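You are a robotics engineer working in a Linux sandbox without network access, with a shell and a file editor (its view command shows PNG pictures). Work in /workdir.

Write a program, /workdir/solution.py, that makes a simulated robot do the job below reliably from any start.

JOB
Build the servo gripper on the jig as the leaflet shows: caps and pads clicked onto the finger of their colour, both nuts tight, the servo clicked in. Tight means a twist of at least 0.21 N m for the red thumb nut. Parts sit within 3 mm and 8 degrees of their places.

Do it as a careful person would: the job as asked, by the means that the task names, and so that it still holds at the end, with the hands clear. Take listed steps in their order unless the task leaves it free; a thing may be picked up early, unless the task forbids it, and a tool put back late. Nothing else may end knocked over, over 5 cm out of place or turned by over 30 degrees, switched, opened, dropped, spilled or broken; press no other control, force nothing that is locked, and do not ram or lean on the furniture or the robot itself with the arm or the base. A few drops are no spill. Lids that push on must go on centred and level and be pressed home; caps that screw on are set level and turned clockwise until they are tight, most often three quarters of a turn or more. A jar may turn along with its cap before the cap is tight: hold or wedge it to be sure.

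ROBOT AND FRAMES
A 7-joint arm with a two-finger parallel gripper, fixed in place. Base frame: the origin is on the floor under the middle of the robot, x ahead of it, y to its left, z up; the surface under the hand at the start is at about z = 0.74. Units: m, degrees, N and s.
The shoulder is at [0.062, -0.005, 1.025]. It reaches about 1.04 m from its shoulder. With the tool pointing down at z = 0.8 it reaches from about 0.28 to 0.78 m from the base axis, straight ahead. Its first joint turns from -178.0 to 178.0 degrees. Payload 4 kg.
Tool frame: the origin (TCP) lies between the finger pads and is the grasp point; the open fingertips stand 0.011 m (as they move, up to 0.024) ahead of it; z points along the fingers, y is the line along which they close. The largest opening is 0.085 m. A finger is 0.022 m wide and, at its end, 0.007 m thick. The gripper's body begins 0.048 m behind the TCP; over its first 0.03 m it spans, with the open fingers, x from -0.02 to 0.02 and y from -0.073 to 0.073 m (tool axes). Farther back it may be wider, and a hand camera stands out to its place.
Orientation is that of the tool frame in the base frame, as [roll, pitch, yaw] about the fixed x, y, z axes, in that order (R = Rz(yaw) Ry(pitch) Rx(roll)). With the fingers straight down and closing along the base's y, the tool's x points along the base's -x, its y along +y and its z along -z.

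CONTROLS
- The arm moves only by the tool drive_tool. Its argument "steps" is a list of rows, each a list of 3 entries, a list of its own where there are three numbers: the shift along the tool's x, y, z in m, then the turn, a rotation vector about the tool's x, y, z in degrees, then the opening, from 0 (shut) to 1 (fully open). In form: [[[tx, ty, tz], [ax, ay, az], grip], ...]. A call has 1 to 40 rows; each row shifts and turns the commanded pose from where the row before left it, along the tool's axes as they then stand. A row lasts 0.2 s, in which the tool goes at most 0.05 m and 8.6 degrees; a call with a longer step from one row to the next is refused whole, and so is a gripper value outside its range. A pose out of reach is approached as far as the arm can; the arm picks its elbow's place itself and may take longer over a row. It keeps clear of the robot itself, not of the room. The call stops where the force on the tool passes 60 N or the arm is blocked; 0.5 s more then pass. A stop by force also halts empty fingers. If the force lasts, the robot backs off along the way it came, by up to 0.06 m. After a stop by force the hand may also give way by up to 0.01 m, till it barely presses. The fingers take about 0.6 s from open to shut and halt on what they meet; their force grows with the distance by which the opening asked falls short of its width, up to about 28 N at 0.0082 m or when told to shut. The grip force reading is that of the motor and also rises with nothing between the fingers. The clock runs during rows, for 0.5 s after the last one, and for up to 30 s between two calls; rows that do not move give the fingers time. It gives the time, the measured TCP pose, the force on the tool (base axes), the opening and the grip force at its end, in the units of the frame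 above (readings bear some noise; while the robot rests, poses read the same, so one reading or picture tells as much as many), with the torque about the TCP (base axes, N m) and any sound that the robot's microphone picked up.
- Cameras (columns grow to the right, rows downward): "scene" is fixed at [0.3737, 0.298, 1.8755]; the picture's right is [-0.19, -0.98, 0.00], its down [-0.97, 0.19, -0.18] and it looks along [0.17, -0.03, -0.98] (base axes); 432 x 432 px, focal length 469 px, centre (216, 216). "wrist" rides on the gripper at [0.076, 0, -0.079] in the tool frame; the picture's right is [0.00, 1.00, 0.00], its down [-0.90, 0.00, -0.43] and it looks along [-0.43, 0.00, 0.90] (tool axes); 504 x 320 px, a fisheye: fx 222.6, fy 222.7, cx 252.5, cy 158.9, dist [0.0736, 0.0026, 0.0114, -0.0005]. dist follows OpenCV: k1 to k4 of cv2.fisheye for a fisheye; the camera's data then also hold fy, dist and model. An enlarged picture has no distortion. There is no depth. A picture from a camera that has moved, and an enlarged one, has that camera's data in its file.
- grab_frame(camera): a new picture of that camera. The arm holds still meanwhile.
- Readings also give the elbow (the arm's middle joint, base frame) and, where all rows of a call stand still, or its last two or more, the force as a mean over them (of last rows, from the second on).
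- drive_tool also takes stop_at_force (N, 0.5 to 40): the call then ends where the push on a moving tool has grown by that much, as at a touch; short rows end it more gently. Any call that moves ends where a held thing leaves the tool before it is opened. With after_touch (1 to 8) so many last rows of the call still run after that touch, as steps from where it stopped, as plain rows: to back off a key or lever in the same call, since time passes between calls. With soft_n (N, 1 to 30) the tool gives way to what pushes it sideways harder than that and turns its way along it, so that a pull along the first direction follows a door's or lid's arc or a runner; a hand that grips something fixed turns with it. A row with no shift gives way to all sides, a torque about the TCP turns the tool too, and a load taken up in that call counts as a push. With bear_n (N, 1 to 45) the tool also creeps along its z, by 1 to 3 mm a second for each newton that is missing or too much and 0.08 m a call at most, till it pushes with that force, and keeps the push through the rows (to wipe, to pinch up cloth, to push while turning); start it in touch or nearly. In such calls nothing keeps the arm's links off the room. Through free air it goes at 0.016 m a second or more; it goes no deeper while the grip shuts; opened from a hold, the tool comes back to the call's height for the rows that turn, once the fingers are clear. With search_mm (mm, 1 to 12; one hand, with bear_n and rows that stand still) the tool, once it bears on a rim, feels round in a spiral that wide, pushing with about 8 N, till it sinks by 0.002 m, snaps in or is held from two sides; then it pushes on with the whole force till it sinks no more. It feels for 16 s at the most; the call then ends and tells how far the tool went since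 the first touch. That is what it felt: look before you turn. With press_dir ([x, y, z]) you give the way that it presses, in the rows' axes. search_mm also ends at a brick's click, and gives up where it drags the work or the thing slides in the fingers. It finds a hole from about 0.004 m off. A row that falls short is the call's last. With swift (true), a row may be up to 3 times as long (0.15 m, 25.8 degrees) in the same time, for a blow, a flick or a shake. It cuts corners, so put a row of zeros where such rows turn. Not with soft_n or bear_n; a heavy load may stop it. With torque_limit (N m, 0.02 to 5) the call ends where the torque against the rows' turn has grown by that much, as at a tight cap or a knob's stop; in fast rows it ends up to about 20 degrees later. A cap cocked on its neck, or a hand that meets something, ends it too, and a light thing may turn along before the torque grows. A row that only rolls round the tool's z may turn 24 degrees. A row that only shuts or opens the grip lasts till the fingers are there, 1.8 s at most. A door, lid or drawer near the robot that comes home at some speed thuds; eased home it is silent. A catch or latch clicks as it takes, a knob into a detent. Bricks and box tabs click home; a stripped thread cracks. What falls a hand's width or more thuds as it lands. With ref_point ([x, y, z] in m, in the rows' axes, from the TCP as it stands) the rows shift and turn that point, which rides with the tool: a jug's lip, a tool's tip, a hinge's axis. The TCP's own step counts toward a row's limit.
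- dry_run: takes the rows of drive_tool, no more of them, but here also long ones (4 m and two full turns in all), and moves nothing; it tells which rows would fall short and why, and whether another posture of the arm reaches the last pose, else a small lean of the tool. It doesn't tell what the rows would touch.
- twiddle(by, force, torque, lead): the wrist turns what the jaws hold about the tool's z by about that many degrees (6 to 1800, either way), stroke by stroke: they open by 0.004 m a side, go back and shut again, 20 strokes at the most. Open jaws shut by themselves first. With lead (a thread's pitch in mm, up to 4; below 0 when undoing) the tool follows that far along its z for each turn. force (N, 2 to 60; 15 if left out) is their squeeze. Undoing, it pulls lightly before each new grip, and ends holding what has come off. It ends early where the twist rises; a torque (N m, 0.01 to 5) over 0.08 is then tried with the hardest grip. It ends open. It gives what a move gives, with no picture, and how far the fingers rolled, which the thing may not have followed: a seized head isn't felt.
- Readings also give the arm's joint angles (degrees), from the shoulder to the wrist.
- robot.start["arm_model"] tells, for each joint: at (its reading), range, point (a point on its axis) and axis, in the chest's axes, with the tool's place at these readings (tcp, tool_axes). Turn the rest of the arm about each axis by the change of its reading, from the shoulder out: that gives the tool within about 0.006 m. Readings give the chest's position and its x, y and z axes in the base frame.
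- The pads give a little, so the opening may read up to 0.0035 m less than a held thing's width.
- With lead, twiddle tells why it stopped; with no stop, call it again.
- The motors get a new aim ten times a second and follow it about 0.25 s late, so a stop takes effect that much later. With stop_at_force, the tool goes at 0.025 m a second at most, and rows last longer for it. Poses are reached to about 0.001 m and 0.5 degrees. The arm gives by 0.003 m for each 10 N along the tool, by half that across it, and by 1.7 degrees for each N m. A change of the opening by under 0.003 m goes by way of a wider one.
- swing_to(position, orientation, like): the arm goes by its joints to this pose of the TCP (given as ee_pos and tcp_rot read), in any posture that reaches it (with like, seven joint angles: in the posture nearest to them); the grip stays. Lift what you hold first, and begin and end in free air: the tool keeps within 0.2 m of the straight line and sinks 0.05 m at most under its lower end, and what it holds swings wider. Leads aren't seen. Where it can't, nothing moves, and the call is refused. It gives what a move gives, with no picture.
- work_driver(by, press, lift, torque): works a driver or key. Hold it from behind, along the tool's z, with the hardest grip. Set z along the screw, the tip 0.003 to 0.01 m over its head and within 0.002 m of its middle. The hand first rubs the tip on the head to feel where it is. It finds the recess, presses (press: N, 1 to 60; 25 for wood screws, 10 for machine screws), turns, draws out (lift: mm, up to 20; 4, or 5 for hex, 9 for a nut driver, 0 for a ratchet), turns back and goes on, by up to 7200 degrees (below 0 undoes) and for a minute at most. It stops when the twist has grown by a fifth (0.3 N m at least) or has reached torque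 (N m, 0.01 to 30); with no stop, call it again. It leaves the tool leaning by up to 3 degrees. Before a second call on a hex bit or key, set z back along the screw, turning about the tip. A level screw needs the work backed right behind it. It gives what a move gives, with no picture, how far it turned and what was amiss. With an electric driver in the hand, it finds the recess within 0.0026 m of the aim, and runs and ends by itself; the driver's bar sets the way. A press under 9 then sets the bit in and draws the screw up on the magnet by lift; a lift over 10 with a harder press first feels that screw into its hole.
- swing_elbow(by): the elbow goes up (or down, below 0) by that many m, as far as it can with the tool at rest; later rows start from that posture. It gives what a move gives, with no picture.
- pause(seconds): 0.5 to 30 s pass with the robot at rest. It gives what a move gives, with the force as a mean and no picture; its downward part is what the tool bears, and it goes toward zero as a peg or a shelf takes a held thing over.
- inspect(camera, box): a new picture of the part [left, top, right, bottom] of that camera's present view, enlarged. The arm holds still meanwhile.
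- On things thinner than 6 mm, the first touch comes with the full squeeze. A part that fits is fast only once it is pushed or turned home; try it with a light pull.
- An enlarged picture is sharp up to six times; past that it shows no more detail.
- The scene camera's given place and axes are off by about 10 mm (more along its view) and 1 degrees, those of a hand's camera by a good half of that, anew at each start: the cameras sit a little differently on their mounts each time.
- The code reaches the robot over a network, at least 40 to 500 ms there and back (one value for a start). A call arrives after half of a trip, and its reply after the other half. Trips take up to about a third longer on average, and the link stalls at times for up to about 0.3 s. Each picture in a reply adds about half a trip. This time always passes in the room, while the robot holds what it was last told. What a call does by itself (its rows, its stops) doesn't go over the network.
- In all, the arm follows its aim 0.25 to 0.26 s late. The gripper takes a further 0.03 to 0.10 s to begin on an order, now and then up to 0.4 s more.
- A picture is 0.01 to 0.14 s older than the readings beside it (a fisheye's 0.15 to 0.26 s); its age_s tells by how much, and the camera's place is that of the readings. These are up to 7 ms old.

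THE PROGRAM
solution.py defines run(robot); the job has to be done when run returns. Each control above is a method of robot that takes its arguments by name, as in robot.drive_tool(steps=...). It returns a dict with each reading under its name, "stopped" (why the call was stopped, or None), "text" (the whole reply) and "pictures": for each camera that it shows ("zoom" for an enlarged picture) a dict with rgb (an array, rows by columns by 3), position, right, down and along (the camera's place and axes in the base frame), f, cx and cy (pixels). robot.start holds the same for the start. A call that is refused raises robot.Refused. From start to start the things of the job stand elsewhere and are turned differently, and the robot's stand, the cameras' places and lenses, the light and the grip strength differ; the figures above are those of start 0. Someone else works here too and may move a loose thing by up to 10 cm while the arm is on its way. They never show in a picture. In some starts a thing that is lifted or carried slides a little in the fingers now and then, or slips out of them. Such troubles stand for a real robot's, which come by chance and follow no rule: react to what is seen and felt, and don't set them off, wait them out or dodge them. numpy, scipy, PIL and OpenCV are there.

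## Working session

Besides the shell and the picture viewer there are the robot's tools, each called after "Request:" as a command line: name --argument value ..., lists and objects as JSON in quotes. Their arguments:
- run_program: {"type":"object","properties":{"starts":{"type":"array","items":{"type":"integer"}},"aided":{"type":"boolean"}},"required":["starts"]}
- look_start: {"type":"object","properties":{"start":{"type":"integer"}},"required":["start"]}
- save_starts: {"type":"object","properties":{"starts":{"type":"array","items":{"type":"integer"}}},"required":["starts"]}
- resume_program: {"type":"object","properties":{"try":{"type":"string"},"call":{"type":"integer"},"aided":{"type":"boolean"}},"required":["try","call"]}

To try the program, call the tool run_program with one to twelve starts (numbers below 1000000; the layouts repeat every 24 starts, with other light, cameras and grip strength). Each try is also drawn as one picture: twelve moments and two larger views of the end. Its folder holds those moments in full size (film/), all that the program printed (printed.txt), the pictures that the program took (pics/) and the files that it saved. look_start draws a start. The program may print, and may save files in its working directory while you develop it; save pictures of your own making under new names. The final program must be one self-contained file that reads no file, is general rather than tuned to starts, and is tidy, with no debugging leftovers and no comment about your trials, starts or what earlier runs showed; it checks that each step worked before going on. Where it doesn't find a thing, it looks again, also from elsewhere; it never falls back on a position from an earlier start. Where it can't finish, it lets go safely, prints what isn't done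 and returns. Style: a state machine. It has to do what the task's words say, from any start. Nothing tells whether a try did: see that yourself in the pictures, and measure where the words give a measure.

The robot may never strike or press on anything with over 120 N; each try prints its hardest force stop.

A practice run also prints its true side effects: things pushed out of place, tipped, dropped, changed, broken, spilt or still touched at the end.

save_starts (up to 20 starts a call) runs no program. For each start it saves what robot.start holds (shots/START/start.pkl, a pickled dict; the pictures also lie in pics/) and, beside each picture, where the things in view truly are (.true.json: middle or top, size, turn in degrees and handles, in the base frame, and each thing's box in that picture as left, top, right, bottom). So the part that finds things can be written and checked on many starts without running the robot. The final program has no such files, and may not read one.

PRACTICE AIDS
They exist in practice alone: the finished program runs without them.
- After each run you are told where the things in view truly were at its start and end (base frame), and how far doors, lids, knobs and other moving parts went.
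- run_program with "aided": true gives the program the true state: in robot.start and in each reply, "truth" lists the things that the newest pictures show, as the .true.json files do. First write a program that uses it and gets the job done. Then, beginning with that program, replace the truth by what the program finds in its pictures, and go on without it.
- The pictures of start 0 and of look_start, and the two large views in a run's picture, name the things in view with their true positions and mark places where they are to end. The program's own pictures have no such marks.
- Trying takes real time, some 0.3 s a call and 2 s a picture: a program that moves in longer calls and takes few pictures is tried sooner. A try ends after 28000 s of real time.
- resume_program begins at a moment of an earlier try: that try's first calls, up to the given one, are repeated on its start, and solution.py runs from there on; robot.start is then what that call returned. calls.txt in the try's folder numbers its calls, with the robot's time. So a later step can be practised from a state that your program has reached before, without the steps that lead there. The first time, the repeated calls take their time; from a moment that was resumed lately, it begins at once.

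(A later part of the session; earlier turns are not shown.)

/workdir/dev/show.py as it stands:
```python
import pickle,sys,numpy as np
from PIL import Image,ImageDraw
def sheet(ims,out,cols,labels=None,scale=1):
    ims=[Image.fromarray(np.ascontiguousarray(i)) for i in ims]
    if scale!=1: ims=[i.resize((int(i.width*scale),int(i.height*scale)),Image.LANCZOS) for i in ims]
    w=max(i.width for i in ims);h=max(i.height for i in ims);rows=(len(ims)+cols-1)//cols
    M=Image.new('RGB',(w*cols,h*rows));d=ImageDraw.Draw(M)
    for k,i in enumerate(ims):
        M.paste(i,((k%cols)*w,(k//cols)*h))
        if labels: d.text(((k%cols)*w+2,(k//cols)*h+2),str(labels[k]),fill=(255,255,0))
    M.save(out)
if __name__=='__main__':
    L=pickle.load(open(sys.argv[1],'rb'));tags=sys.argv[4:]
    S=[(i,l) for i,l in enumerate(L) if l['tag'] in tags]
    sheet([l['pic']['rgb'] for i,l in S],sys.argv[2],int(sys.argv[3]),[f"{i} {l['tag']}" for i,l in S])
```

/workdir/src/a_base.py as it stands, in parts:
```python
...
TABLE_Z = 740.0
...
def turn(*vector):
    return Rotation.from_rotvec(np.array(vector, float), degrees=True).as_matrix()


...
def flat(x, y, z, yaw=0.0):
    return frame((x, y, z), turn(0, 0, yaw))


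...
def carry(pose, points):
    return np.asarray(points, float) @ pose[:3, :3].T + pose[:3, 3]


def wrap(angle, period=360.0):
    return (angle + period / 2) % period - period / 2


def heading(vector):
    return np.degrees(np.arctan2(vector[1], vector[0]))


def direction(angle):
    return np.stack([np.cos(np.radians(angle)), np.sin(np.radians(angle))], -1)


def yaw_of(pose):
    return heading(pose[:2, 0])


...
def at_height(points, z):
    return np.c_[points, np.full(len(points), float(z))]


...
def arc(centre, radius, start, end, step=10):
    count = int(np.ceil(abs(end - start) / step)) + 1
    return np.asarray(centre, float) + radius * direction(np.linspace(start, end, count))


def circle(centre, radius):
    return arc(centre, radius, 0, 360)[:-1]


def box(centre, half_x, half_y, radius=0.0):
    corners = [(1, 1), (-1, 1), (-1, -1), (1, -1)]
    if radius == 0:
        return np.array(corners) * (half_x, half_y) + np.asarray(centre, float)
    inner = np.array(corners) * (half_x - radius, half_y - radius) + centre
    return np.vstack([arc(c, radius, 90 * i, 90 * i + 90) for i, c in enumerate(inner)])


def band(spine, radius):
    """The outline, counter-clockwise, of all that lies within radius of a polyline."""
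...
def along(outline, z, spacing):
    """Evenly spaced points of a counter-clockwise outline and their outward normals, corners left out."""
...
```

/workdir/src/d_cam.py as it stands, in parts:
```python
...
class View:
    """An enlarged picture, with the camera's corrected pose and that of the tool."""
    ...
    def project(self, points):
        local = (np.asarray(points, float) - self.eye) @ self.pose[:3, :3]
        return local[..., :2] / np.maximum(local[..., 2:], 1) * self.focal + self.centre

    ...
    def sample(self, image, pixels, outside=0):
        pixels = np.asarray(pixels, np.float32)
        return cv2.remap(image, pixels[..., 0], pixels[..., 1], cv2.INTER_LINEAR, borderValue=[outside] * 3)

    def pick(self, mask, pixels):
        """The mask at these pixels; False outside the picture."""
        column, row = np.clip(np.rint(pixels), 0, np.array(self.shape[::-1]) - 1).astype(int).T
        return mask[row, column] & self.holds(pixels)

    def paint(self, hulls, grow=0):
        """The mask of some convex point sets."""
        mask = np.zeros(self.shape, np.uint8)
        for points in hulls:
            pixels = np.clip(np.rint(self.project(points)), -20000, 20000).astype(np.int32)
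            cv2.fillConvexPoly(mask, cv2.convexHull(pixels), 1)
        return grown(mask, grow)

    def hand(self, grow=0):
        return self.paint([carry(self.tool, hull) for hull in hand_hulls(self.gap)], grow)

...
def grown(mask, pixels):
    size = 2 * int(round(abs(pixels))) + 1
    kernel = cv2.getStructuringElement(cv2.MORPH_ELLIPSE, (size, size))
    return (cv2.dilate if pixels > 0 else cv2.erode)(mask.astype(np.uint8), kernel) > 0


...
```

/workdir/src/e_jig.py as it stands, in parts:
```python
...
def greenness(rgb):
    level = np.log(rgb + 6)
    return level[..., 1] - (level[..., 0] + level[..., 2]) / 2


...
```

View /workdir/tmp/a.png

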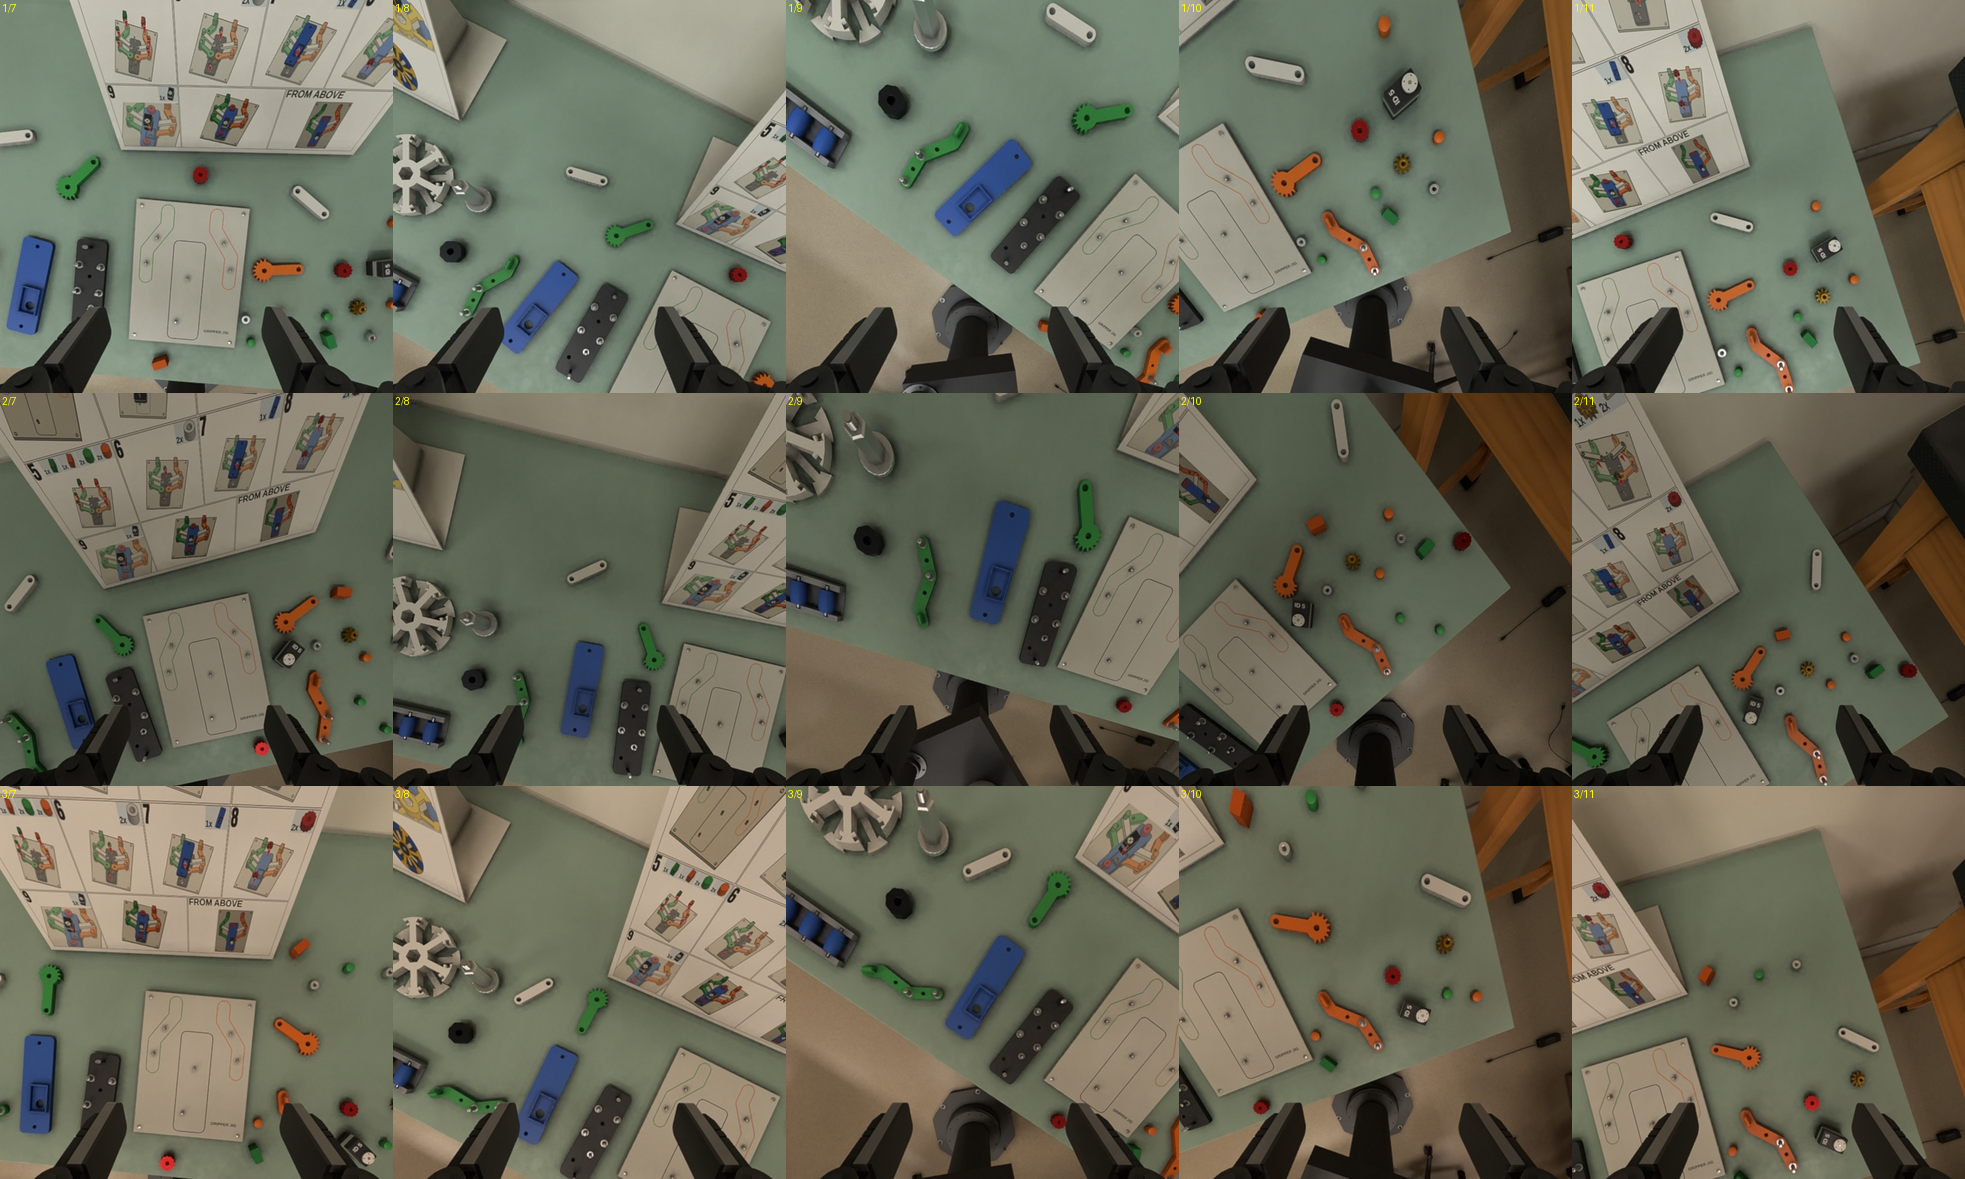

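View /workdir/tmp/b.png

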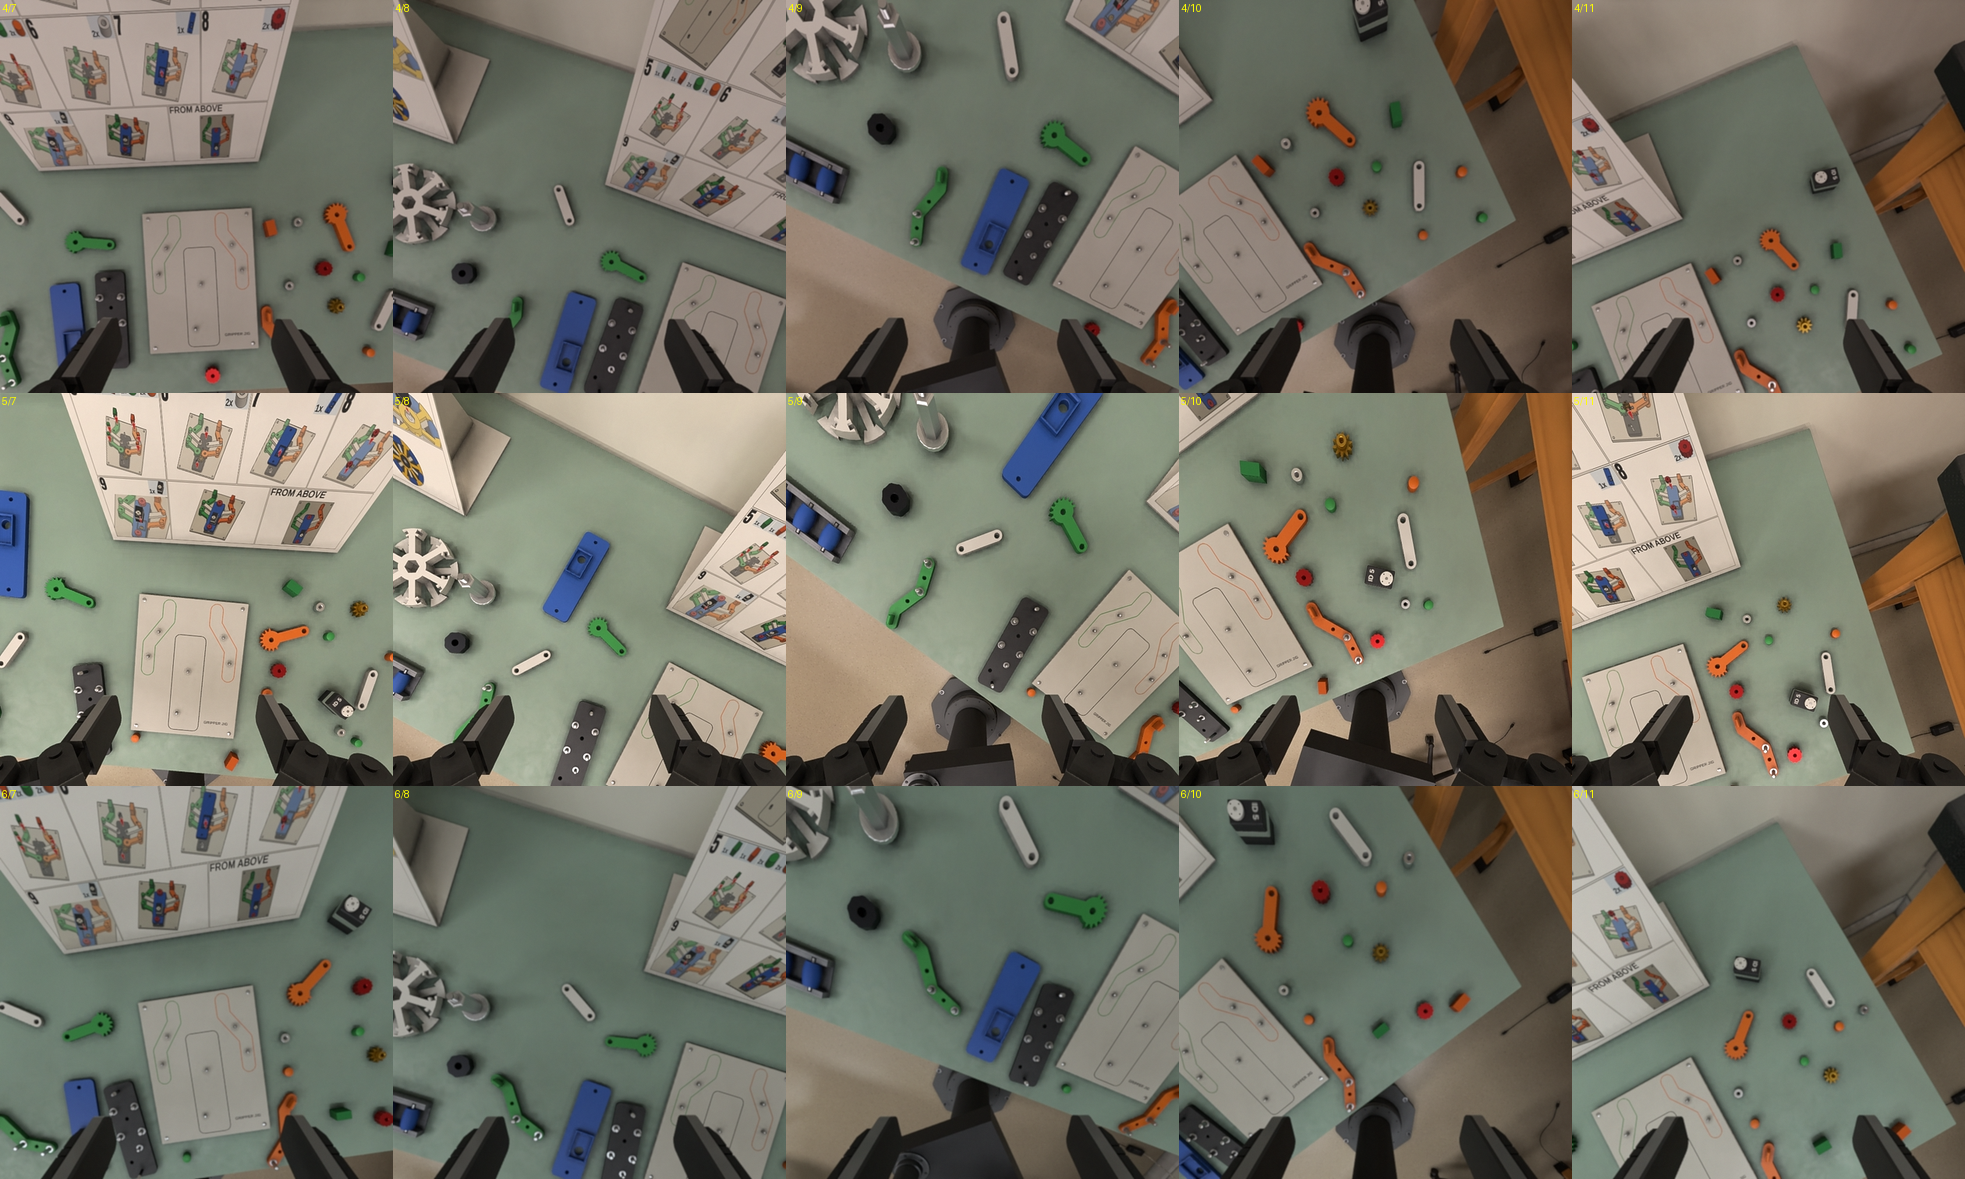

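```bash
cd /workdir && cat > src/b_parts.py <<'E'


# ---------------------------------------------------------------- the parts and their places

@dataclass
class Solid:
    """An upright prism. colour: None where it is that of the part, "" for bare metal."""
    outline: np.ndarray
    low: float
    high: float
    colour: str = None


@dataclass
class Hold:
    """A way to grip a part: where, across which direction (None: any), how wide, and the fingertips' height."""
    point: tuple
    across: float
    width: float
    height: float
    cost: float = 0.0
    builds: bool = True


@dataclass(eq=False)
class Kind:
    """A sort of part, standing on z = 0. holes: x, y, z and radius of rims. period: its symmetry in degrees."""
    name: str
    colour: str
    solids: list
    holds: list
    holes: list = field(default_factory=list)
    period: float = 360.0

    def __post_init__(self):
        self.height = max(solid.high for solid in self.solids)
        self.outline = self.solids[0].outline
        self.middle = np.r_[(self.outline.min(0) + self.outline.max(0)) / 2, 0]
        self.radius = np.linalg.norm(self.outline - self.middle[:2], axis=1).max()
        self.hull = cv2.convexHull(self.outline.astype(np.float32))[:, 0].astype(float)

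    def corners(self, margin=0.0):
        low, high = self.outline.min(0) - margin, self.outline.max(0) + margin
        return np.array([(x, y, z) for x in (low[0], high[0]) for y in (low[1], high[1]) for z in (0, self.height)])


@dataclass
class Step:
    """A part and its place in the frame of what it sits on. lead: how far it slides on. fit: how it is fixed."""
    kind: Kind
    place: np.ndarray
    lead: float
    on: str = "jig"
    fit: str = "loose"


JIG_HEIGHT = 8.0
JIG_PLATE = box((0, 30), 105, 135)
JIG_PINS = [(0, 25), (-15, -60), (79.3, 47.5), (-79.3, 47.5), (62.3, 96.5), (-62.3, 96.5)]
FINGER_ORIGIN = np.array([79.3, 22.5])
FINGER_SPINE = np.array([(0, 0), (0, 50), (-34, 98), (-34, 124)], float)
PINION_AXIS = (7.66, -35.7)
POCKET = (7.66, -24.7)
STUDS = [(0, 80), (0, -80)]


def teeth(angles, flank):
    """The outline of gear teeth; flank holds pairs of radius and half width, from the root out."""
    tooth = np.array([(r, -w) for r, w in flank] + [(r, w) for r, w in flank[::-1]])
    return np.vstack([tooth @ turn(0, 0, angle)[:2, :2].T for angle in angles])


def pin(centre, radius, low, high):
    return Solid(circle(centre, radius), low, high, "")


def finger(colour, side):
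    flip = np.array([side, 1])
    spine = FINGER_SPINE * flip
    slant = heading(spine[2] - spine[1])
    solids = [Solid(band(spine, 10), 0, 10), Solid(box(flip * (-34, 116), 3, 9), 10, 25)]
    solids += [pin(place, radius, 10, top) for place in spine[:2] for radius, top in ((7, 10.5), (4, 28))]
    holds = [Hold(spine[1] + way * direction(slant), slant + 90, 20, 1.5, cost)
             for way, cost in ((17, 0), (28, 2), (40, 5))]
    holds += [Hold((0, way), 0, 20, 1.5, cost) for way, cost in ((33, 1), (18, 5))]
    holds += [Hold(spine[1], None, 8, 12.5, 10, False)]
    return Kind(colour + " finger", colour, solids, holds, [(0, 25, 10, 3.3), (-17 * side, 74, 10, 3.3)])


def gear_arm(colour, way, angles):
    end = 65 * direction(way)
    rim = teeth(angles, [(16.7, 1.85), (20, 1.45), (22, 0.55)])
    outline = np.vstack([arc(end, 9, way - 90, way + 90), arc((0, 0), 16.8, way + 32.4, angles[0] - 6.5), rim,
                         arc((0, 0), 16.8, angles[-1] + 6.5, way + 360 - 32.4)])
    holds = [Hold(reach * direction(way), way + 90, 18, 1.5, cost) for reach, cost in ((32, 0), (42, 2), (52, 6))]
    holds += [Hold((0, 0), way + 90 + off, 43, 1.5, 10, False) for off in (-30, 0, 30)]
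    return Kind(colour + " gear arm", colour, [Solid(outline, 0, 10)], holds, [(0, 0, 10, 5.2), (*end, 10, 5.2)])


def cap(colour):
    return Kind(colour + " cap", colour, [Solid(circle((0, 0), 8), 0, 12.5), Solid(circle((0, 0), 6.5), 12.5, 14)],
                [Hold((0, 0), None, 16, 2.5)], period=0)


def pad(colour):
    return Kind(colour + " pad", colour, [Solid(box((0, 0), 8, 14), 0, 21)],
                [Hold((0, 0), 0, 16, 5), Hold((0, 0), 90, 28, 5, 3)], period=180)


PLATE = box((0, 0), 28, 93, 8)
PALM = Kind("palm", "black",
            [Solid(PLATE, 0, 10), pin(PINION_AXIS, 6, 10, 10.5), pin(PINION_AXIS, 3, 10, 28)]
            + [pin((x, y), radius, 10, top) for x in (-20.4, 20.4) for y in (-5, 45)
               for radius, top in ((7, 10.5), (4, 21.5))] + [pin(stud, 3, 10, 38) for stud in STUDS],
            [Hold((0, y), 0, 56, 1.5, abs(y) / 6) for y in (0, -18, 18, -32, 32)]
            + [Hold((0, -5), 0, 48.8, 12, 10, False)], [(0, 25, 10, 3.5), (-15, -60, 10, 3.5)])
LINK = Kind("link", "white", [Solid(band([(-32.5, 0), (32.5, 0)], 9), 0, 10)],
            [Hold((x, 0), 90, 18, 1.5, abs(x) / 5) for x in (0, -12, 12, -22, 22)],
            [(-32.5, 0, 10, 5.2), (32.5, 0, 10, 5.2)], 180)
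PINION = Kind("pinion", "brass",
              [Solid(teeth(85.5 + 36 * np.arange(10), [(9.2, 1.8), (11.7, 1.6), (14.5, 0.6)]), 0, 10),
               Solid(circle((0, 0), 7), 10, 19)], [Hold((0, 0), None, 14, 11.5)], [(0, 0, 19, 3.4)], 36)
SPACER = Kind("spacer", "white", [Solid(circle((0, 0), 8), 0, 12, "")], [Hold((0, 0), None, 16, 2.5)],
              [(0, 0, 12, 3.5)], 0)
COVER = Kind("cover", "blue", [Solid(PLATE, 0, 8), Solid(box(POCKET, 17.2, 26), 8, 14)],
             [Hold((0, y), 0, 56, 1.2, abs(y + 3) / 6) for y in (-3, -20, 14, -35, 30)]
             + [Hold(POCKET, 90, 52, 9, 10, False)], [(*stud, 8, 3.6) for stud in STUDS])
NUT = Kind("thumb nut", "red", [Solid(circle((0, 0), 13.4), 0, 16.2)], [Hold((0, 0), None, 27.5, 6.5)],
           [(0, 0, 16.2, 3.4)], 0)
SERVO = Kind("servo", "black", [Solid(box((0, 0), 14, 23), 0, 35), Solid(circle((0, -11), 10.5), 35, 39, "white")],
             [Hold((0, 0), 0, 28, 15), Hold((0, 0), 90, 46, 15, 4)])
FINGERS = {"green": finger("green", -1), "orange": finger("orange", 1)}
GEAR_ARMS = {"green": gear_arm("green", 155, 236.25 + 22.5 * np.arange(9)),
             "orange": gear_arm("orange", 25, 112.5 + 22.5 * np.arange(10))}
CAPS = {colour: cap(colour) for colour in FINGERS}
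PADS = {colour: pad(colour) for colour in FINGERS}
KINDS = [PALM, COVER, *FINGERS.values(), *GEAR_ARMS.values(), LINK, SERVO, NUT, PINION, *PADS.values(),
         *CAPS.values(), SPACER]
E
cat > dev/lib.py <<'E'
import glob,pickle,json,sys,types,time
sys.path.insert(0,'/workdir/dev')
src=''.join(open(f).read() for f in sorted(glob.glob('/workdir/src/[a-z]_*.py')))
open('/workdir/tmp/_all.py','w').write(src)
exec(compile(src,'/workdir/tmp/_all.py','exec'))
from show import sheet
def mkview(l,L,error=None):
    cam=types.SimpleNamespace(mount=L['mount'],error=L['error'] if error is None else error,arm=types.SimpleNamespace(gap=l['gap']))
    return View(l['pic'],cam)
def load(path): return pickle.load(open(path,'rb'))
NAMES={'black palm plate':(PALM,(0,0)),'orange finger':(FINGERS['orange'],(-17,62)),'green finger':(FINGERS['green'],(17,62)),
 'orange gear arm':(GEAR_ARMS['orange'],(23.3,6.5)),'green gear arm':(GEAR_ARMS['green'],(-23,8)),'white link':(LINK,(0,0)),'brass pinion':(PINION,(0,0)),
 'blue cover plate':(COVER,(0,0)),'metal spacer':(SPACER,(0,0)),'orange retaining cap':(CAPS['orange'],(0,0)),'green retaining cap':(CAPS['green'],(0,0)),
 'orange fingertip pad':(PADS['orange'],(0,0)),'green fingertip pad':(PADS['green'],(0,0)),'red thumb nut':(NUT,(0,0)),'servo':(SERVO,(0,0))}
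def truth(s):
    out={}
    for c in ('scene','wrist'):
        for t in json.load(open(f'/workdir/shots/{s}/pics/000_{c}.true.json'))['things']:
            if t['name'] in NAMES:
                k,o=NAMES[t['name']]
                out[(t['name'],tuple(t['centre']))]=(k,flat(t['centre'][0]*1e3,t['centre'][1]*1e3,740,t['yaw'])@flat(-o[0],-o[1],0))
            else: print('unknown',t['name'])
    return list(out.values())
E
cat > tmp/c1.py <<'E'
exec(open('/workdir/dev/lib.py').read())
from PIL import Image,ImageDraw
import collections
D=collections.defaultdict(list)
for s in range(0,7):
    L=load(f'runs/{"008" if s else "007"}_start{s}/log.pkl');T=truth(s)
    for l in L['log']:
        if l['tag']!='survey': continue
        v=mkview(l,L);lv=np.log(cv2.GaussianBlur(v.rgb,(0,0),0.7)+6);g=greenness(cv2.GaussianBlur(v.rgb,(0,0),2))
        m=(g>0.05)&(g<0.2)&~v.hand(10);ref=np.median(lv[m],0)
        def add(name,pts):
            px=v.project(pts);ok=v.holds(px,2)&~v.pick(v.hand(10),px)
            if ok.mean()<0.9: return
            c=v.sample(lv,px[ok][None])[0]-ref
            D[name]+=[np.c_[c[:,0]-c[:,1],c[:,2]-c[:,1],c.mean(1),np.full(len(c),s)]]
        for k,P in T:
            p,n=along(k.outline,k.solids[0].high,4);add(k.name,carry(P,p-3*n))
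            p,n=along(k.outline,0,4);
        add('jig',carry(L['jig'],at_height(box((0,30),98,100),0)))
        c=lv[m][::300]-ref;D['table']+=[np.c_[c[:,0]-c[:,1],c[:,2]-c[:,1],c.mean(1),np.full(len(c),s)]]
        if l is L['log'][-1]: print(s,np.exp(ref)-6)
for k,v in D.items():
    a=np.vstack(v);print(f'{k:18s}',*[np.percentile(a[:,i],[3,20,50,80,97]).round(2) for i in range(3)])
E
python3 tmp/c1.py
```

```text
0 [93.06361  99.172356 83.24148 ]
1 [111.4169   124.748886 107.11138 ]
2 [81.66604  87.44482  70.956825]
3 [102.44313  103.76752   82.641075]
4 [102.737915 107.802414  94.8747  ]
5 [132.99472 138.90517 118.52219]
6 [109.751785 122.62807  109.468056]
orange gear arm    [0.39 0.65 0.74 0.79 0.83] [-0.89 -0.77 -0.59 -0.42 -0.15] [-0.72 -0.38 -0.3  -0.22 -0.13]
link               [0.09 0.11 0.13 0.14 0.15] [0.05 0.06 0.07 0.07 0.08] [0.1  0.3  0.36 0.4  0.44]
green gear arm     [-0.71 -0.67 -0.6  -0.5  -0.21] [-0.57 -0.54 -0.49 -0.41 -0.17] [-0.85 -0.55 -0.46 -0.38 -0.25]
spacer             [0.08 0.1  0.11 0.13 0.15] [0.03 0.05 0.06 0.1  0.13] [-0.24  0.02  0.15  0.27  0.59]
table              [-0.04 -0.02 -0.    0.01  0.51] [-0.58 -0.01  0.    0.01  0.03] [-0.68 -0.13 -0.    0.07  0.2 ]
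green finger       [-0.68 -0.61 -0.53 -0.39  0.04] [-0.54 -0.49 -0.43 -0.33  0.04] [-0.84 -0.52 -0.4  -0.29  0.11]
palm               [0.09 0.11 0.12 0.13 0.14] [0.05 0.07 0.09 0.11 0.12] [-1.09 -0.98 -0.85 -0.64 -0.12]
cover              [-0.31 -0.28 -0.23 -0.18 -0.13] [0.52 0.6  0.64 0.67 0.69] [-0.64 -0.43 -0.34 -0.27 -0.14]
orange pad         [0.6  0.74 0.84 0.88 0.91] [-0.85 -0.76 -0.63 -0.46 -0.28] [-0.56 -0.49 -0.43 -0.35 -0.24]
orange finger      [0.19 0.59 0.68 0.74 0.81] [-0.82 -0.53 -0.41 -0.24  0.09] [-0.57 -0.35 -0.14 -0.03  0.45]
pinion             [0.1  0.22 0.29 0.35 0.45] [-1.28 -0.84 -0.57 -0.35 -0.14] [-1.18 -0.86 -0.64 -0.4  -0.08]
orange cap         [0.61 0.69 0.73 0.76 0.79] [-0.83 -0.72 -0.6  -0.46 -0.33] [-0.42 -0.37 -0.27 -0.11  0.01]
green cap          [-0.67 -0.63 -0.58 -0.52 -0.45] [-0.54 -0.5  -0.47 -0.41 -0.35] [-0.57 -0.48 -0.4  -0.27 -0.14]
jig                [0.14 0.14 0.14 0.15 0.15] [0.04 0.04 0.05 0.05 0.06] [0.23 0.26 0.29 0.31 0.32]
green pad          [-0.76 -0.73 -0.68 -0.58 -0.47] [-0.5  -0.48 -0.45 -0.39 -0.32] [-0.67 -0.63 -0.53 -0.49 -0.41]
```

```bash
cd /workdir && python3 - <<'E'
s=open('src/b_parts.py').read()
s=s.replace('''        self.hull = cv2.convexHull(self.outline.astype(np.float32))[:, 0].astype(float)
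''','''        self.relief = np.zeros((2 * int(4 * self.radius + 8),) * 2, np.float32)
        for solid in self.solids:
            cv2.fillPoly(self.relief, [self.cells(solid.outline)], solid.high)

    def cells(self, points):
        cells = np.rint(4 * (points[..., :2] - self.middle[:2]) + len(self.relief) / 2)
        return np.clip(cells, 0, len(self.relief) - 1).astype(np.int32)

    def top(self, points):
        """The part's height at these points of its own frame; 0 beside it."""
        cells = self.cells(points)
        return self.relief[cells[..., 1], cells[..., 0]]
''')
open('src/b_parts.py','w').write(s)
E
cat > src/f_see.py <<'E'


# ---------------------------------------------------------------- finding parts by colour and shape

HUES = {"red": (-22, 25), "orange": (-62, -22), "brass": (-100, -62), "green": (-170, -115), "blue": (95, 150)}


@dataclass(eq=False)
class Thing:
    """A part and where it was last seen."""
    kind: Kind
    pose: np.ndarray
    score: float = 1.0

    @property
    def centre(self):
        return carry(self.pose, self.kind.middle)

    def hulls(self):
        return [carry(self.pose, np.vstack([at_height(s.outline, s.low), at_height(s.outline, s.high)]))
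                for s in self.kind.solids]


def tints(view, blur):
    """Red and blue against green, and the brightness, all as logarithms."""
    level = np.log(cv2.GaussianBlur(view.rgb, (0, 0), blur) + 6)
    return level[..., ::2] - level[..., 1:2], level.mean(2)


class Palette:
    """Sorts pixels by colour, with the jig as the standard of white."""

    def __init__(self, view, jig):
        tint, level = tints(view, 1.5)
        hand = view.hand(10)
        zones = [view.paint([carry(jig, at_height(box((0, 30), 105 + d, 135 + d), 0))]) & ~hand for d in (-6, 15, 50)]
        self.white = np.median(tint[zones[0]], 0)
        around = zones[2] & ~zones[1] & (np.abs((tint - self.white).mean(2) + 0.1) < 0.06)
        self.table = np.median(tint[around], 0) - self.white
        self.level = np.median(level[around])

    def sort(self, view):
        tint, level = tints(view, 0.8)
        tint -= self.white
        hue = np.degrees(np.arctan2(tint[..., 1], tint[..., 0]))
        strength = np.linalg.norm(tint, axis=2)
        masks = {name: (hue > low) & (hue <= high) & (strength > (0.42 if name == "green" else 0.33))
                 for name, (low, high) in HUES.items()}
        share = tint @ self.table / (self.table @ self.table)
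        aside = np.linalg.norm(tint - share[..., None] * self.table, axis=2)
        table = (share > 0.55) & (aside < 0.09) & ~masks["green"]
        if table.mean() > 0.05:
            self.level = np.median(level[table])
        grey = (strength < 0.3) & ~(table & (level > self.level - 0.9))
        masks["black"] = grey & (level < self.level - 0.45)
        masks["white"] = grey & ~masks["black"] & (share < 0.55) & (aside < 0.09)
        masks["table"] = table & ~masks["black"]
        return masks


def silhouette(kind, pose, eye, cell, size):
    """The outline that a part hides of the table, seen from the eye, on a grid round its middle."""
    image = np.zeros((size, size), np.uint8)
    centre = carry(pose, kind.middle)[:2]
    for solid in kind.solids if kind is not SPACER else [Solid(SPACER.outline, 12, 12)]:
        if solid.colour != "":
            for z in np.linspace(solid.low, solid.high, 2 + int((solid.high - solid.low) / 4)):
                points = carry(pose, at_height(solid.outline, z))
                ground = eye[:2] + (points[:, :2] - eye[:2]) * ((eye[2] - pose[2, 3]) / (eye[2] - points[:, 2:]))
                cv2.fillPoly(image, [np.rint(16 * ((ground - centre) / cell + size // 2)).astype(np.int32)], 1, shift=4)
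    return image


def match_shape(view, kind, mask, seen, spot, reach):
    """The pose within reach of a spot on the table at which the part best fills the mask, and how well."""
    cell = float(np.clip(kind.radius / 20, 0.7, 2.0))
    slope = np.linalg.norm(spot[:2] - view.eye[:2]) / (view.eye[2] - spot[2] - kind.height)
    half, span = int((1.1 * kind.radius + slope * kind.height + 5) / cell), int(reach / cell) + 1
    steps = cell * np.arange(-half - span, half + span + 1)
    pixels = view.project(np.dstack([*np.meshgrid(steps, steps), np.zeros((len(steps),) * 2)]) + spot)
    known = view.sample(seen.astype(np.float32), pixels)
    filled = view.sample((mask & seen).astype(np.float32), pixels)

    def at(yaw):
        pose = flat(*spot, yaw) @ flat(*-kind.middle)
        shape = silhouette(kind, pose, view.eye, cell, 2 * half + 1)
        ring = grown(shape, 4 / cell) & ~grown(shape, 1)
        inside, shown, outside = (cv2.matchTemplate(image, zone.astype(np.float32), cv2.TM_CCORR) / zone.sum()
                                  for image, zone in ((filled, shape), (known, shape), (filled, ring)))
        score = (inside + 0.6 * (1 - shown) - outside) * (shown > 0.6)
        row, column = np.unravel_index(score.argmax(), score.shape)
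        return score.max(), yaw, flat(cell * (column - span), cell * (row - span), 0) @ pose

    if kind.period < 90:
        return at(0)[::2]
    stride = 8 if kind.radius > 30 else 15
    best = max(map(at, np.arange(0, kind.period, stride)), key=lambda found: found[0])
    return max(map(at, best[1] + stride * np.linspace(-0.5, 0.5, 5)), key=lambda found: found[0])[::2]


def find_things(view, masks, seen, kinds):
    """The parts of these kinds that stand on the table, as far as the picture shows them."""
    things, left = [], seen.copy()
    for kind in kinds:
        mask = (masks[kind.colour] | (masks["white"] & (kind.colour == "black"))) & left
        count, labels, stats, middles = cv2.connectedComponentsWithStats(mask.astype(np.uint8))
        for label in range(1, count):
            if stats[label, cv2.CC_STAT_AREA] < 25:
                continue
            spot = view.ground(middles[label], TABLE_Z + kind.height / 2)[0]
            spot[2] = TABLE_Z
            scale = view.scale(spot)
            blob = labels == label
            share = (blob & masks[kind.colour]).sum() / scale ** 2 / cv2.contourArea(kind.outline.astype(np.float32))
            if not 0.3 < share < 5 or scale < 0.35:
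                continue
            border = grown(blob, 6 * scale) & ~grown(blob, 2 * scale) & seen
            if (border & masks["table"]).sum() < 0.3 * border.sum():
                continue
            score, pose = match_shape(view, kind, mask, seen, spot, 6 + 0.4 * kind.radius)
            if score > 0.55:
                things.append((Thing(kind, pose, score), blob))
    chosen = []
    for thing, blob in sorted(things, key=lambda found: -found[0].score):
        if (blob & left).sum() > 0.5 * blob.sum():
            chosen.append(thing)
            left &= ~blob
    return chosen
E
cat > tmp/c2.py <<'E'
exec(open('/workdir/dev/lib.py').read())
COL=dict(red=(255,0,0),orange=(255,140,0),brass=(200,200,0),green=(0,220,0),blue=(0,0,255),black=(40,40,40),white=(255,255,255),table=(110,140,120))
ims=[];lab=[]
for s in map(int,sys.argv[1:]):
    L=load(f'runs/{"008" if s else "007"}_start{s}/log.pkl');T=truth(s);jig=L['jig']
    cal=[l for l in L['log'] if l['tag']=='cal'];pal=Palette(mkview(cal[2],L),jig);print(s,pal.white,pal.table)
    for l in L['log']:
        if l['tag']!='survey': continue
        v=mkview(l,L);t0=time.time();m=pal.sort(v)
        im=np.full(v.shape+(3,),(255,0,255),np.uint8)
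        for k,c in COL.items(): im[m[k]]=c
        plate=v.paint([carry(jig,np.vstack([at_height(JIG_PLATE,0),at_height(JIG_PLATE,-8)]))],2)
        th=find_things(v,m,~v.hand(6)&~plate,KINDS);out=[]
        for t in th:
            d=[(np.linalg.norm(carry(P,k.middle)-t.centre),wrap(yaw_of(P)-yaw_of(t.pose),k.period or 1)) for k,P in T if k is t.kind]
            d=min(d) if d else (99,0)
            out.append(f'{t.kind.name}:{t.score:.2f}'+(f'({d[0]:.1f},{d[1]:.0f})' if d[0]<15 else '(?)'))
            cv2.polylines(im,[np.rint(v.project(carry(t.pose,at_height(t.kind.outline,t.kind.solids[0].high)))).astype(np.int32)],True,(0,255,255))
        print('  ',round(time.time()-t0,1),*out)
        ims.append(im);lab.append(s)
sheet(ims[:10],'tmp/a.png',5,lab,0.78)
E
python3 tmp/c2.py 1 2 3 4 5 6 0
```

```text
1 [ 0.01682186 -0.09196234] [-0.1317997  -0.05228376]
   5.6 cover:0.95(1.5,0) orange gear arm:0.93(1.0,1) green gear arm:0.92(1.7,-1) link:0.91(1.2,-3) thumb nut:0.90(?) green cap:0.89(0.7,0) green cap:0.85(0.5,0) pinion:0.84(1.6,-11) orange pad:0.84(1.5,-6) thumb nut:0.83(?) link:0.82(0.5,2) spacer:0.82(1.1,0) palm:0.82(2.2,1) spacer:0.81(1.9,0) green cap:0.74(?) servo:0.70(?) orange cap:0.69(2.7,0) spacer:0.59(?) orange cap:0.59(?)
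   5.8 cover:0.94(0.9,0) green gear arm:0.93(1.4,1) link:0.90(0.4,-2) palm:0.90(1.7,-1) thumb nut:0.84(?) green finger:0.81(2.7,-1) link:0.63(?) servo:0.62(?)
   4.7 cover:0.96(0.6,0) green gear arm:0.93(2.0,-1) palm:0.92(2.0,1) link:0.89(3.0,-2) green finger:0.82(1.5,1) spacer:0.79(?) orange cap:0.74(?) orange cap:0.72(?) orange pad:0.71(?) spacer:0.68(1.2,0) servo:0.65(?) link:0.60(?) link:0.60(?) link:0.60(?) link:0.59(?)
   2.9 green cap:0.95(0.1,0) green pad:0.94(1.2,-0) orange gear arm:0.92(1.4,1) orange cap:0.91(0.9,0) orange cap:0.91(?) link:0.90(0.7,1) thumb nut:0.89(?) spacer:0.87(1.5,0) green cap:0.86(0.4,0) spacer:0.84(0.8,0) orange finger:0.79(1.2,1) link:0.78(?) pinion:0.77(1.1,-11) servo:0.71(?) servo:0.70(?) orange gear arm:0.60(?)
   2.5 thumb nut:0.93(?) link:0.93(0.3,1) orange gear arm:0.92(2.4,-1) orange cap:0.91(?) green cap:0.89(0.3,0) green pad:0.89(1.1,4) orange cap:0.88(0.8,0) spacer:0.86(1.0,0) thumb nut:0.85(?) pinion:0.81(1.2,-11) servo:0.76(?) orange finger:0.74(1.8,3) spacer:0.59(?)
2 [ 0.05960226 -0.13566732] [-0.14352107 -0.05002427]
   4.4 orange gear arm:0.94(1.0,-1) green gear arm:0.94(1.1,0) orange pad:0.91(1.2,1) spacer:0.89(0.5,0) green cap:0.89(1.1,0) link:0.87(1.1,0) green cap:0.86(1.4,0) orange cap:0.86(1.2,0) cover:0.85(1.7,-178) orange finger:0.85(0.5,1) pinion:0.84(0.5,-8) palm:0.83(0.5,0) servo:0.81(?) spacer:0.74(?) green gear arm:0.65(?)
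   3.2 cover:0.97(1.5,-180) green gear arm:0.95(1.5,0) link:0.90(1.2,0) palm:0.84(0.6,2) spacer:0.75(?) green pad:0.74(?) servo:0.65(?)
   4.5 cover:0.97(1.6,-180) green gear arm:0.94(0.2,0) palm:0.94(1.8,0) green finger:0.83(1.8,-1) thumb nut:0.81(?) spacer:0.69(?) servo:0.68(?) orange pad:0.61(?) spacer:0.60(?) link:0.57(?) link:0.57(?)
   4.9 green cap:0.94(0.2,0) orange pad:0.93(1.3,-3) orange gear arm:0.93(1.5,-1) link:0.92(0.2,1) orange cap:0.92(1.0,0) green pad:0.91(?) spacer:0.90(0.8,0) orange cap:0.90(0.2,0) green cap:0.88(1.0,0) thumb nut:0.87(?) thumb nut:0.84(?) servo:0.82(?) spacer:0.82(0.9,0) orange finger:0.82(1.5,-1) pinion:0.81(0.9,-8) servo:0.72(?) servo:0.56(?) spacer:0.56(?)
   5.0 orange gear arm:0.95(0.8,1) link:0.92(1.5,1) orange pad:0.92(1.1,1) green pad:0.90(?) orange cap:0.89(1.4,0) orange cap:0.88(0.6,0) servo:0.85(?) thumb nut:0.85(?) spacer:0.85(0.8,0) spacer:0.80(0.4,0) pinion:0.79(0.8,-8) orange finger:0.68(?) green cap:0.57(?)
3 [ 0.10550022 -0.16518116] [-0.13451767 -0.04452085]
   4.0 cover:0.94(0.9,-179) orange gear arm:0.93(1.4,2) orange pad:0.92(0.6,-1) green gear arm:0.92(2.1,2) thumb nut:0.90(?) spacer:0.90(0.8,0) green pad:0.89(?) green cap:0.89(0.9,0) orange cap:0.88(0.8,0) green cap:0.88(2.0,-0) thumb nut:0.84(?) spacer:0.84(1.9,-0) palm:0.71(?) spacer:0.69(?) orange cap:0.68(?) green cap:0.64(?) link:0.63(?)
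   4.5 green gear arm:0.93(2.8,0) cover:0.93(1.9,-179) palm:0.91(1.8,0) link:0.90(1.6,-1) green finger:0.79(1.8,-3) spacer:0.75(?) servo:0.65(?)
   5.9 cover:0.98(1.2,-179) palm:0.94(0.8,0) green gear arm:0.93(1.1,0) link:0.89(1.6,1) orange cap:0.85(0.8,0) thumb nut:0.83(?) green finger:0.82(2.4,1) servo:0.63(?) spacer:0.57(?) orange pad:0.56(?)
   5.2 orange gear arm:0.95(2.7,0) thumb nut:0.94(?) orange pad:0.94(0.6,-1) link:0.92(0.8,1) green cap:0.92(0.4,0) orange cap:0.91(1.5,0) green cap:0.91(0.7,-0) spacer:0.90(0.2,0) green pad:0.89(?) orange cap:0.87(0.4,0) thumb nut:0.85(?) servo:0.84(?) orange finger:0.83(2.7,0) pinion:0.80(0.7,-11) palm:0.65(14.7,-170) link:0.63(?)
   3.2 orange gear arm:0.94(2.1,0) link:0.94(0.7,1) thumb nut:0.93(?) orange pad:0.92(1.3,-5) spacer:0.90(1.6,-0) green cap:0.90(0.4,0) orange cap:0.89(1.6,0) spacer:0.86(0.3,0) pinion:0.82(1.0,-11) orange finger:0.76(1.0,0) green cap:0.73(?) servo:0.69(?) spacer:0.57(?)
4 [ 0.08675814 -0.06291628] [-0.1370697  -0.03531694]
   5.4 spacer:0.94(0.2,0) orange gear arm:0.93(1.0,1) green gear arm:0.93(1.3,-2) orange pad:0.92(0.4,4) green cap:0.89(1.3,0) thumb nut:0.89(?) spacer:0.89(1.5,0) link:0.88(1.7,3) pinion:0.85(1.8,-5) orange cap:0.84(?) thumb nut:0.83(?) link:0.81(2.7,-3) spacer:0.79(?) green finger:0.78(0.3,0) cover:0.75(10.3,-178) orange pad:0.75(?) palm:0.65(?) green cap:0.62(?) green cap:0.56(?)
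   3.9 cover:0.97(1.0,-180) green gear arm:0.94(1.1,-2) link:0.93(2.0,1) palm:0.93(2.3,-179) green pad:0.78(?) servo:0.63(?) spacer:0.58(?)
   4.4 cover:0.96(1.6,-180) green gear arm:0.95(2.4,0) palm:0.92(2.4,179) link:0.92(2.9,1) orange finger:0.90(2.7,0) green gear arm:0.69(?) spacer:0.66(?) servo:0.63(?)
   4.6 link:0.94(0.4,-1) green cap:0.94(0.8,0) orange gear arm:0.93(1.3,1) orange pad:0.92(1.5,4) green pad:0.92(0.9,-1) spacer:0.91(2.4,0) orange cap:0.91(0.8,0) orange cap:0.89(?) thumb nut:0.89(?) green cap:0.88(0.4,0) spacer:0.87(1.2,0) palm:0.84(2.3,179) orange finger:0.82(2.6,0) pinion:0.79(1.0,-5) servo:0.70(?) servo:0.68(?) link:0.65(?)
   3.5 thumb nut:0.95(?) orange gear arm:0.94(0.5,1) orange pad:0.92(0.8,4) green cap:0.91(0.3,0) green pad:0.89(0.7,2) orange cap:0.86(0.6,0) spacer:0.84(1.6,0) spacer:0.83(0.8,0) pinion:0.82(1.5,-5) orange gear arm:0.81(?) green cap:0.79(2.1,0) link:0.67(11.2,5) servo:0.66(?) green cap:0.60(?)
5 [ 0.07733107 -0.09739304] [-0.13360882 -0.0495038 ]
   4.2 orange gear arm:0.94(1.2,-2) green gear arm:0.93(1.8,-1) green pad:0.93(?) cover:0.90(1.8,-180) pinion:0.88(0.8,1) spacer:0.88(1.0,0) link:0.87(2.6,1) green cap:0.87(0.5,0) thumb nut:0.87(?) orange cap:0.78(1.2,0) link:0.78(1.9,-1) spacer:0.71(?) servo:0.61(?)
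   3.1 cover:0.96(1.0,-180) green gear arm:0.95(1.2,-1) link:0.91(1.2,1) spacer:0.68(?) spacer:0.68(?) servo:0.64(?) servo:0.61(?)
   4.2 green gear arm:0.94(1.3,-1) palm:0.94(0.9,-180) cover:0.90(0.8,-180) link:0.88(0.9,1) orange cap:0.88(0.6,0) green finger:0.79(2.5,0) orange pad:0.73(?) spacer:0.65(?) link:0.65(?) servo:0.65(?) spacer:0.61(?) spacer:0.59(?) link:0.59(?) link:0.57(?)
   4.1 thumb nut:0.95(?) orange cap:0.94(1.6,0) green cap:0.94(1.1,0) green pad:0.93(?) orange gear arm:0.92(1.9,0) green cap:0.91(0.6,0) spacer:0.91(1.9,0) link:0.90(0.8,-1) pinion:0.90(1.7,1) thumb nut:0.89(?) servo:0.89(?) orange pad:0.87(1.8,9) spacer:0.84(0.8,0) orange finger:0.79(2.4,1) orange cap:0.77(2.0,0) link:0.66(?) spacer:0.62(?) servo:0.56(?)
   2.7 green cap:0.94(0.8,0) orange gear arm:0.93(1.3,-2) thumb nut:0.92(?) green pad:0.91(?) orange cap:0.88(1.2,0) link:0.88(0.6,-1) spacer:0.84(2.1,0) pinion:0.82(1.0,1) orange pad:0.78(?) servo:0.75(?) spacer:0.58(?)
6 [ 0.01302719 -0.05935097] [-0.1337595  -0.03249002]
   5.4 green gear arm:0.93(1.7,-1) palm:0.93(2.8,-1) spacer:0.92(0.6,0) orange gear arm:0.92(1.8,0) green pad:0.90(?) green cap:0.89(1.0,0) link:0.88(4.9,1) thumb nut:0.87(?) orange cap:0.86(1.6,0) pinion:0.83(0.8,-9) thumb nut:0.81(?) green cap:0.81(1.5,0) green finger:0.74(2.2,1) orange pad:0.74(?) servo:0.69(?) orange cap:0.64(?) servo:0.61(?) cover:0.58(?)
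   3.2 cover:0.95(1.6,1) link:0.95(0.8,-1) green gear arm:0.94(1.0,-1) palm:0.82(2.0,-1) green finger:0.78(2.2,1) spacer:0.72(?) link:0.70(?) green cap:0.65(?) servo:0.63(?)
   4.1 cover:0.96(1.5,1) link:0.94(1.2,-1) green gear arm:0.94(2.6,-1) palm:0.92(0.6,1) green cap:0.85(0.9,0) orange finger:0.84(3.7,1) green finger:0.82(1.6,1) link:0.73(?) spacer:0.66(?) link:0.66(?) servo:0.65(?) link:0.63(?) servo:0.63(?)
   4.0 spacer:0.93(1.2,0) link:0.93(1.6,2) green pad:0.92(?) green cap:0.92(0.6,0) orange gear arm:0.92(2.1,0) thumb nut:0.91(?) orange cap:0.90(0.7,0) orange cap:0.90(0.4,0) orange pad:0.89(0.4,4) spacer:0.89(1.4,-0) thumb nut:0.86(?) pinion:0.79(0.8,-9) orange finger:0.77(2.3,1) servo:0.74(?) servo:0.71(?) palm:0.71(?) link:0.66(?) orange gear arm:0.58(?)
   2.6 link:0.95(0.8,2) orange gear arm:0.94(1.9,0) green cap:0.93(0.4,0) orange cap:0.90(0.6,0) thumb nut:0.89(?) spacer:0.88(0.8,-0) green pad:0.88(?) orange cap:0.86(1.1,0) spacer:0.86(1.2,0) pinion:0.81(0.7,-9) orange cap:0.72(?) servo:0.68(?) orange gear arm:0.68(?) servo:0.55(?)
0 [ 0.07910943 -0.10433102] [-0.14166093 -0.0449276 ]
   2.2 orange gear arm:0.94(2.3,-1) green gear arm:0.91(1.2,-1) link:0.90(2.6,-1) servo:0.78(?) palm:0.72(?)
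   5.1 green gear arm:0.94(1.5,-1) link:0.93(1.7,1) green finger:0.86(0.9,0) green pad:0.83(?) servo:0.73(?) cover:0.71(?) servo:0.70(?) link:0.63(?) link:0.60(?) link:0.60(?) spacer:0.56(?)
   3.2 cover:0.95(0.1,179) palm:0.94(0.3,179) green gear arm:0.92(1.8,1) orange pad:0.89(2.1,0) green finger:0.82(0.6,0) servo:0.66(?)
   5.4 thumb nut:0.95(?) orange gear arm:0.94(0.9,1) orange cap:0.91(0.7,0) green cap:0.89(0.7,0) link:0.88(1.7,-1) spacer:0.88(0.8,0) green pad:0.87(?) orange cap:0.87(0.7,-0) thumb nut:0.86(?) spacer:0.84(0.5,0) servo:0.80(?) orange finger:0.80(0.8,-1) pinion:0.76(0.8,13) orange cap:0.74(?) orange gear arm:0.66(?) link:0.63(?)
   4.8 green cap:0.94(1.7,0) orange gear arm:0.93(0.2,-1) green pad:0.92(?) servo:0.91(?) link:0.90(1.1,1) thumb nut:0.89(?) orange cap:0.87(0.9,0) spacer:0.83(1.5,0) orange cap:0.82(?) spacer:0.74(1.0,0) link:0.72(?)
```

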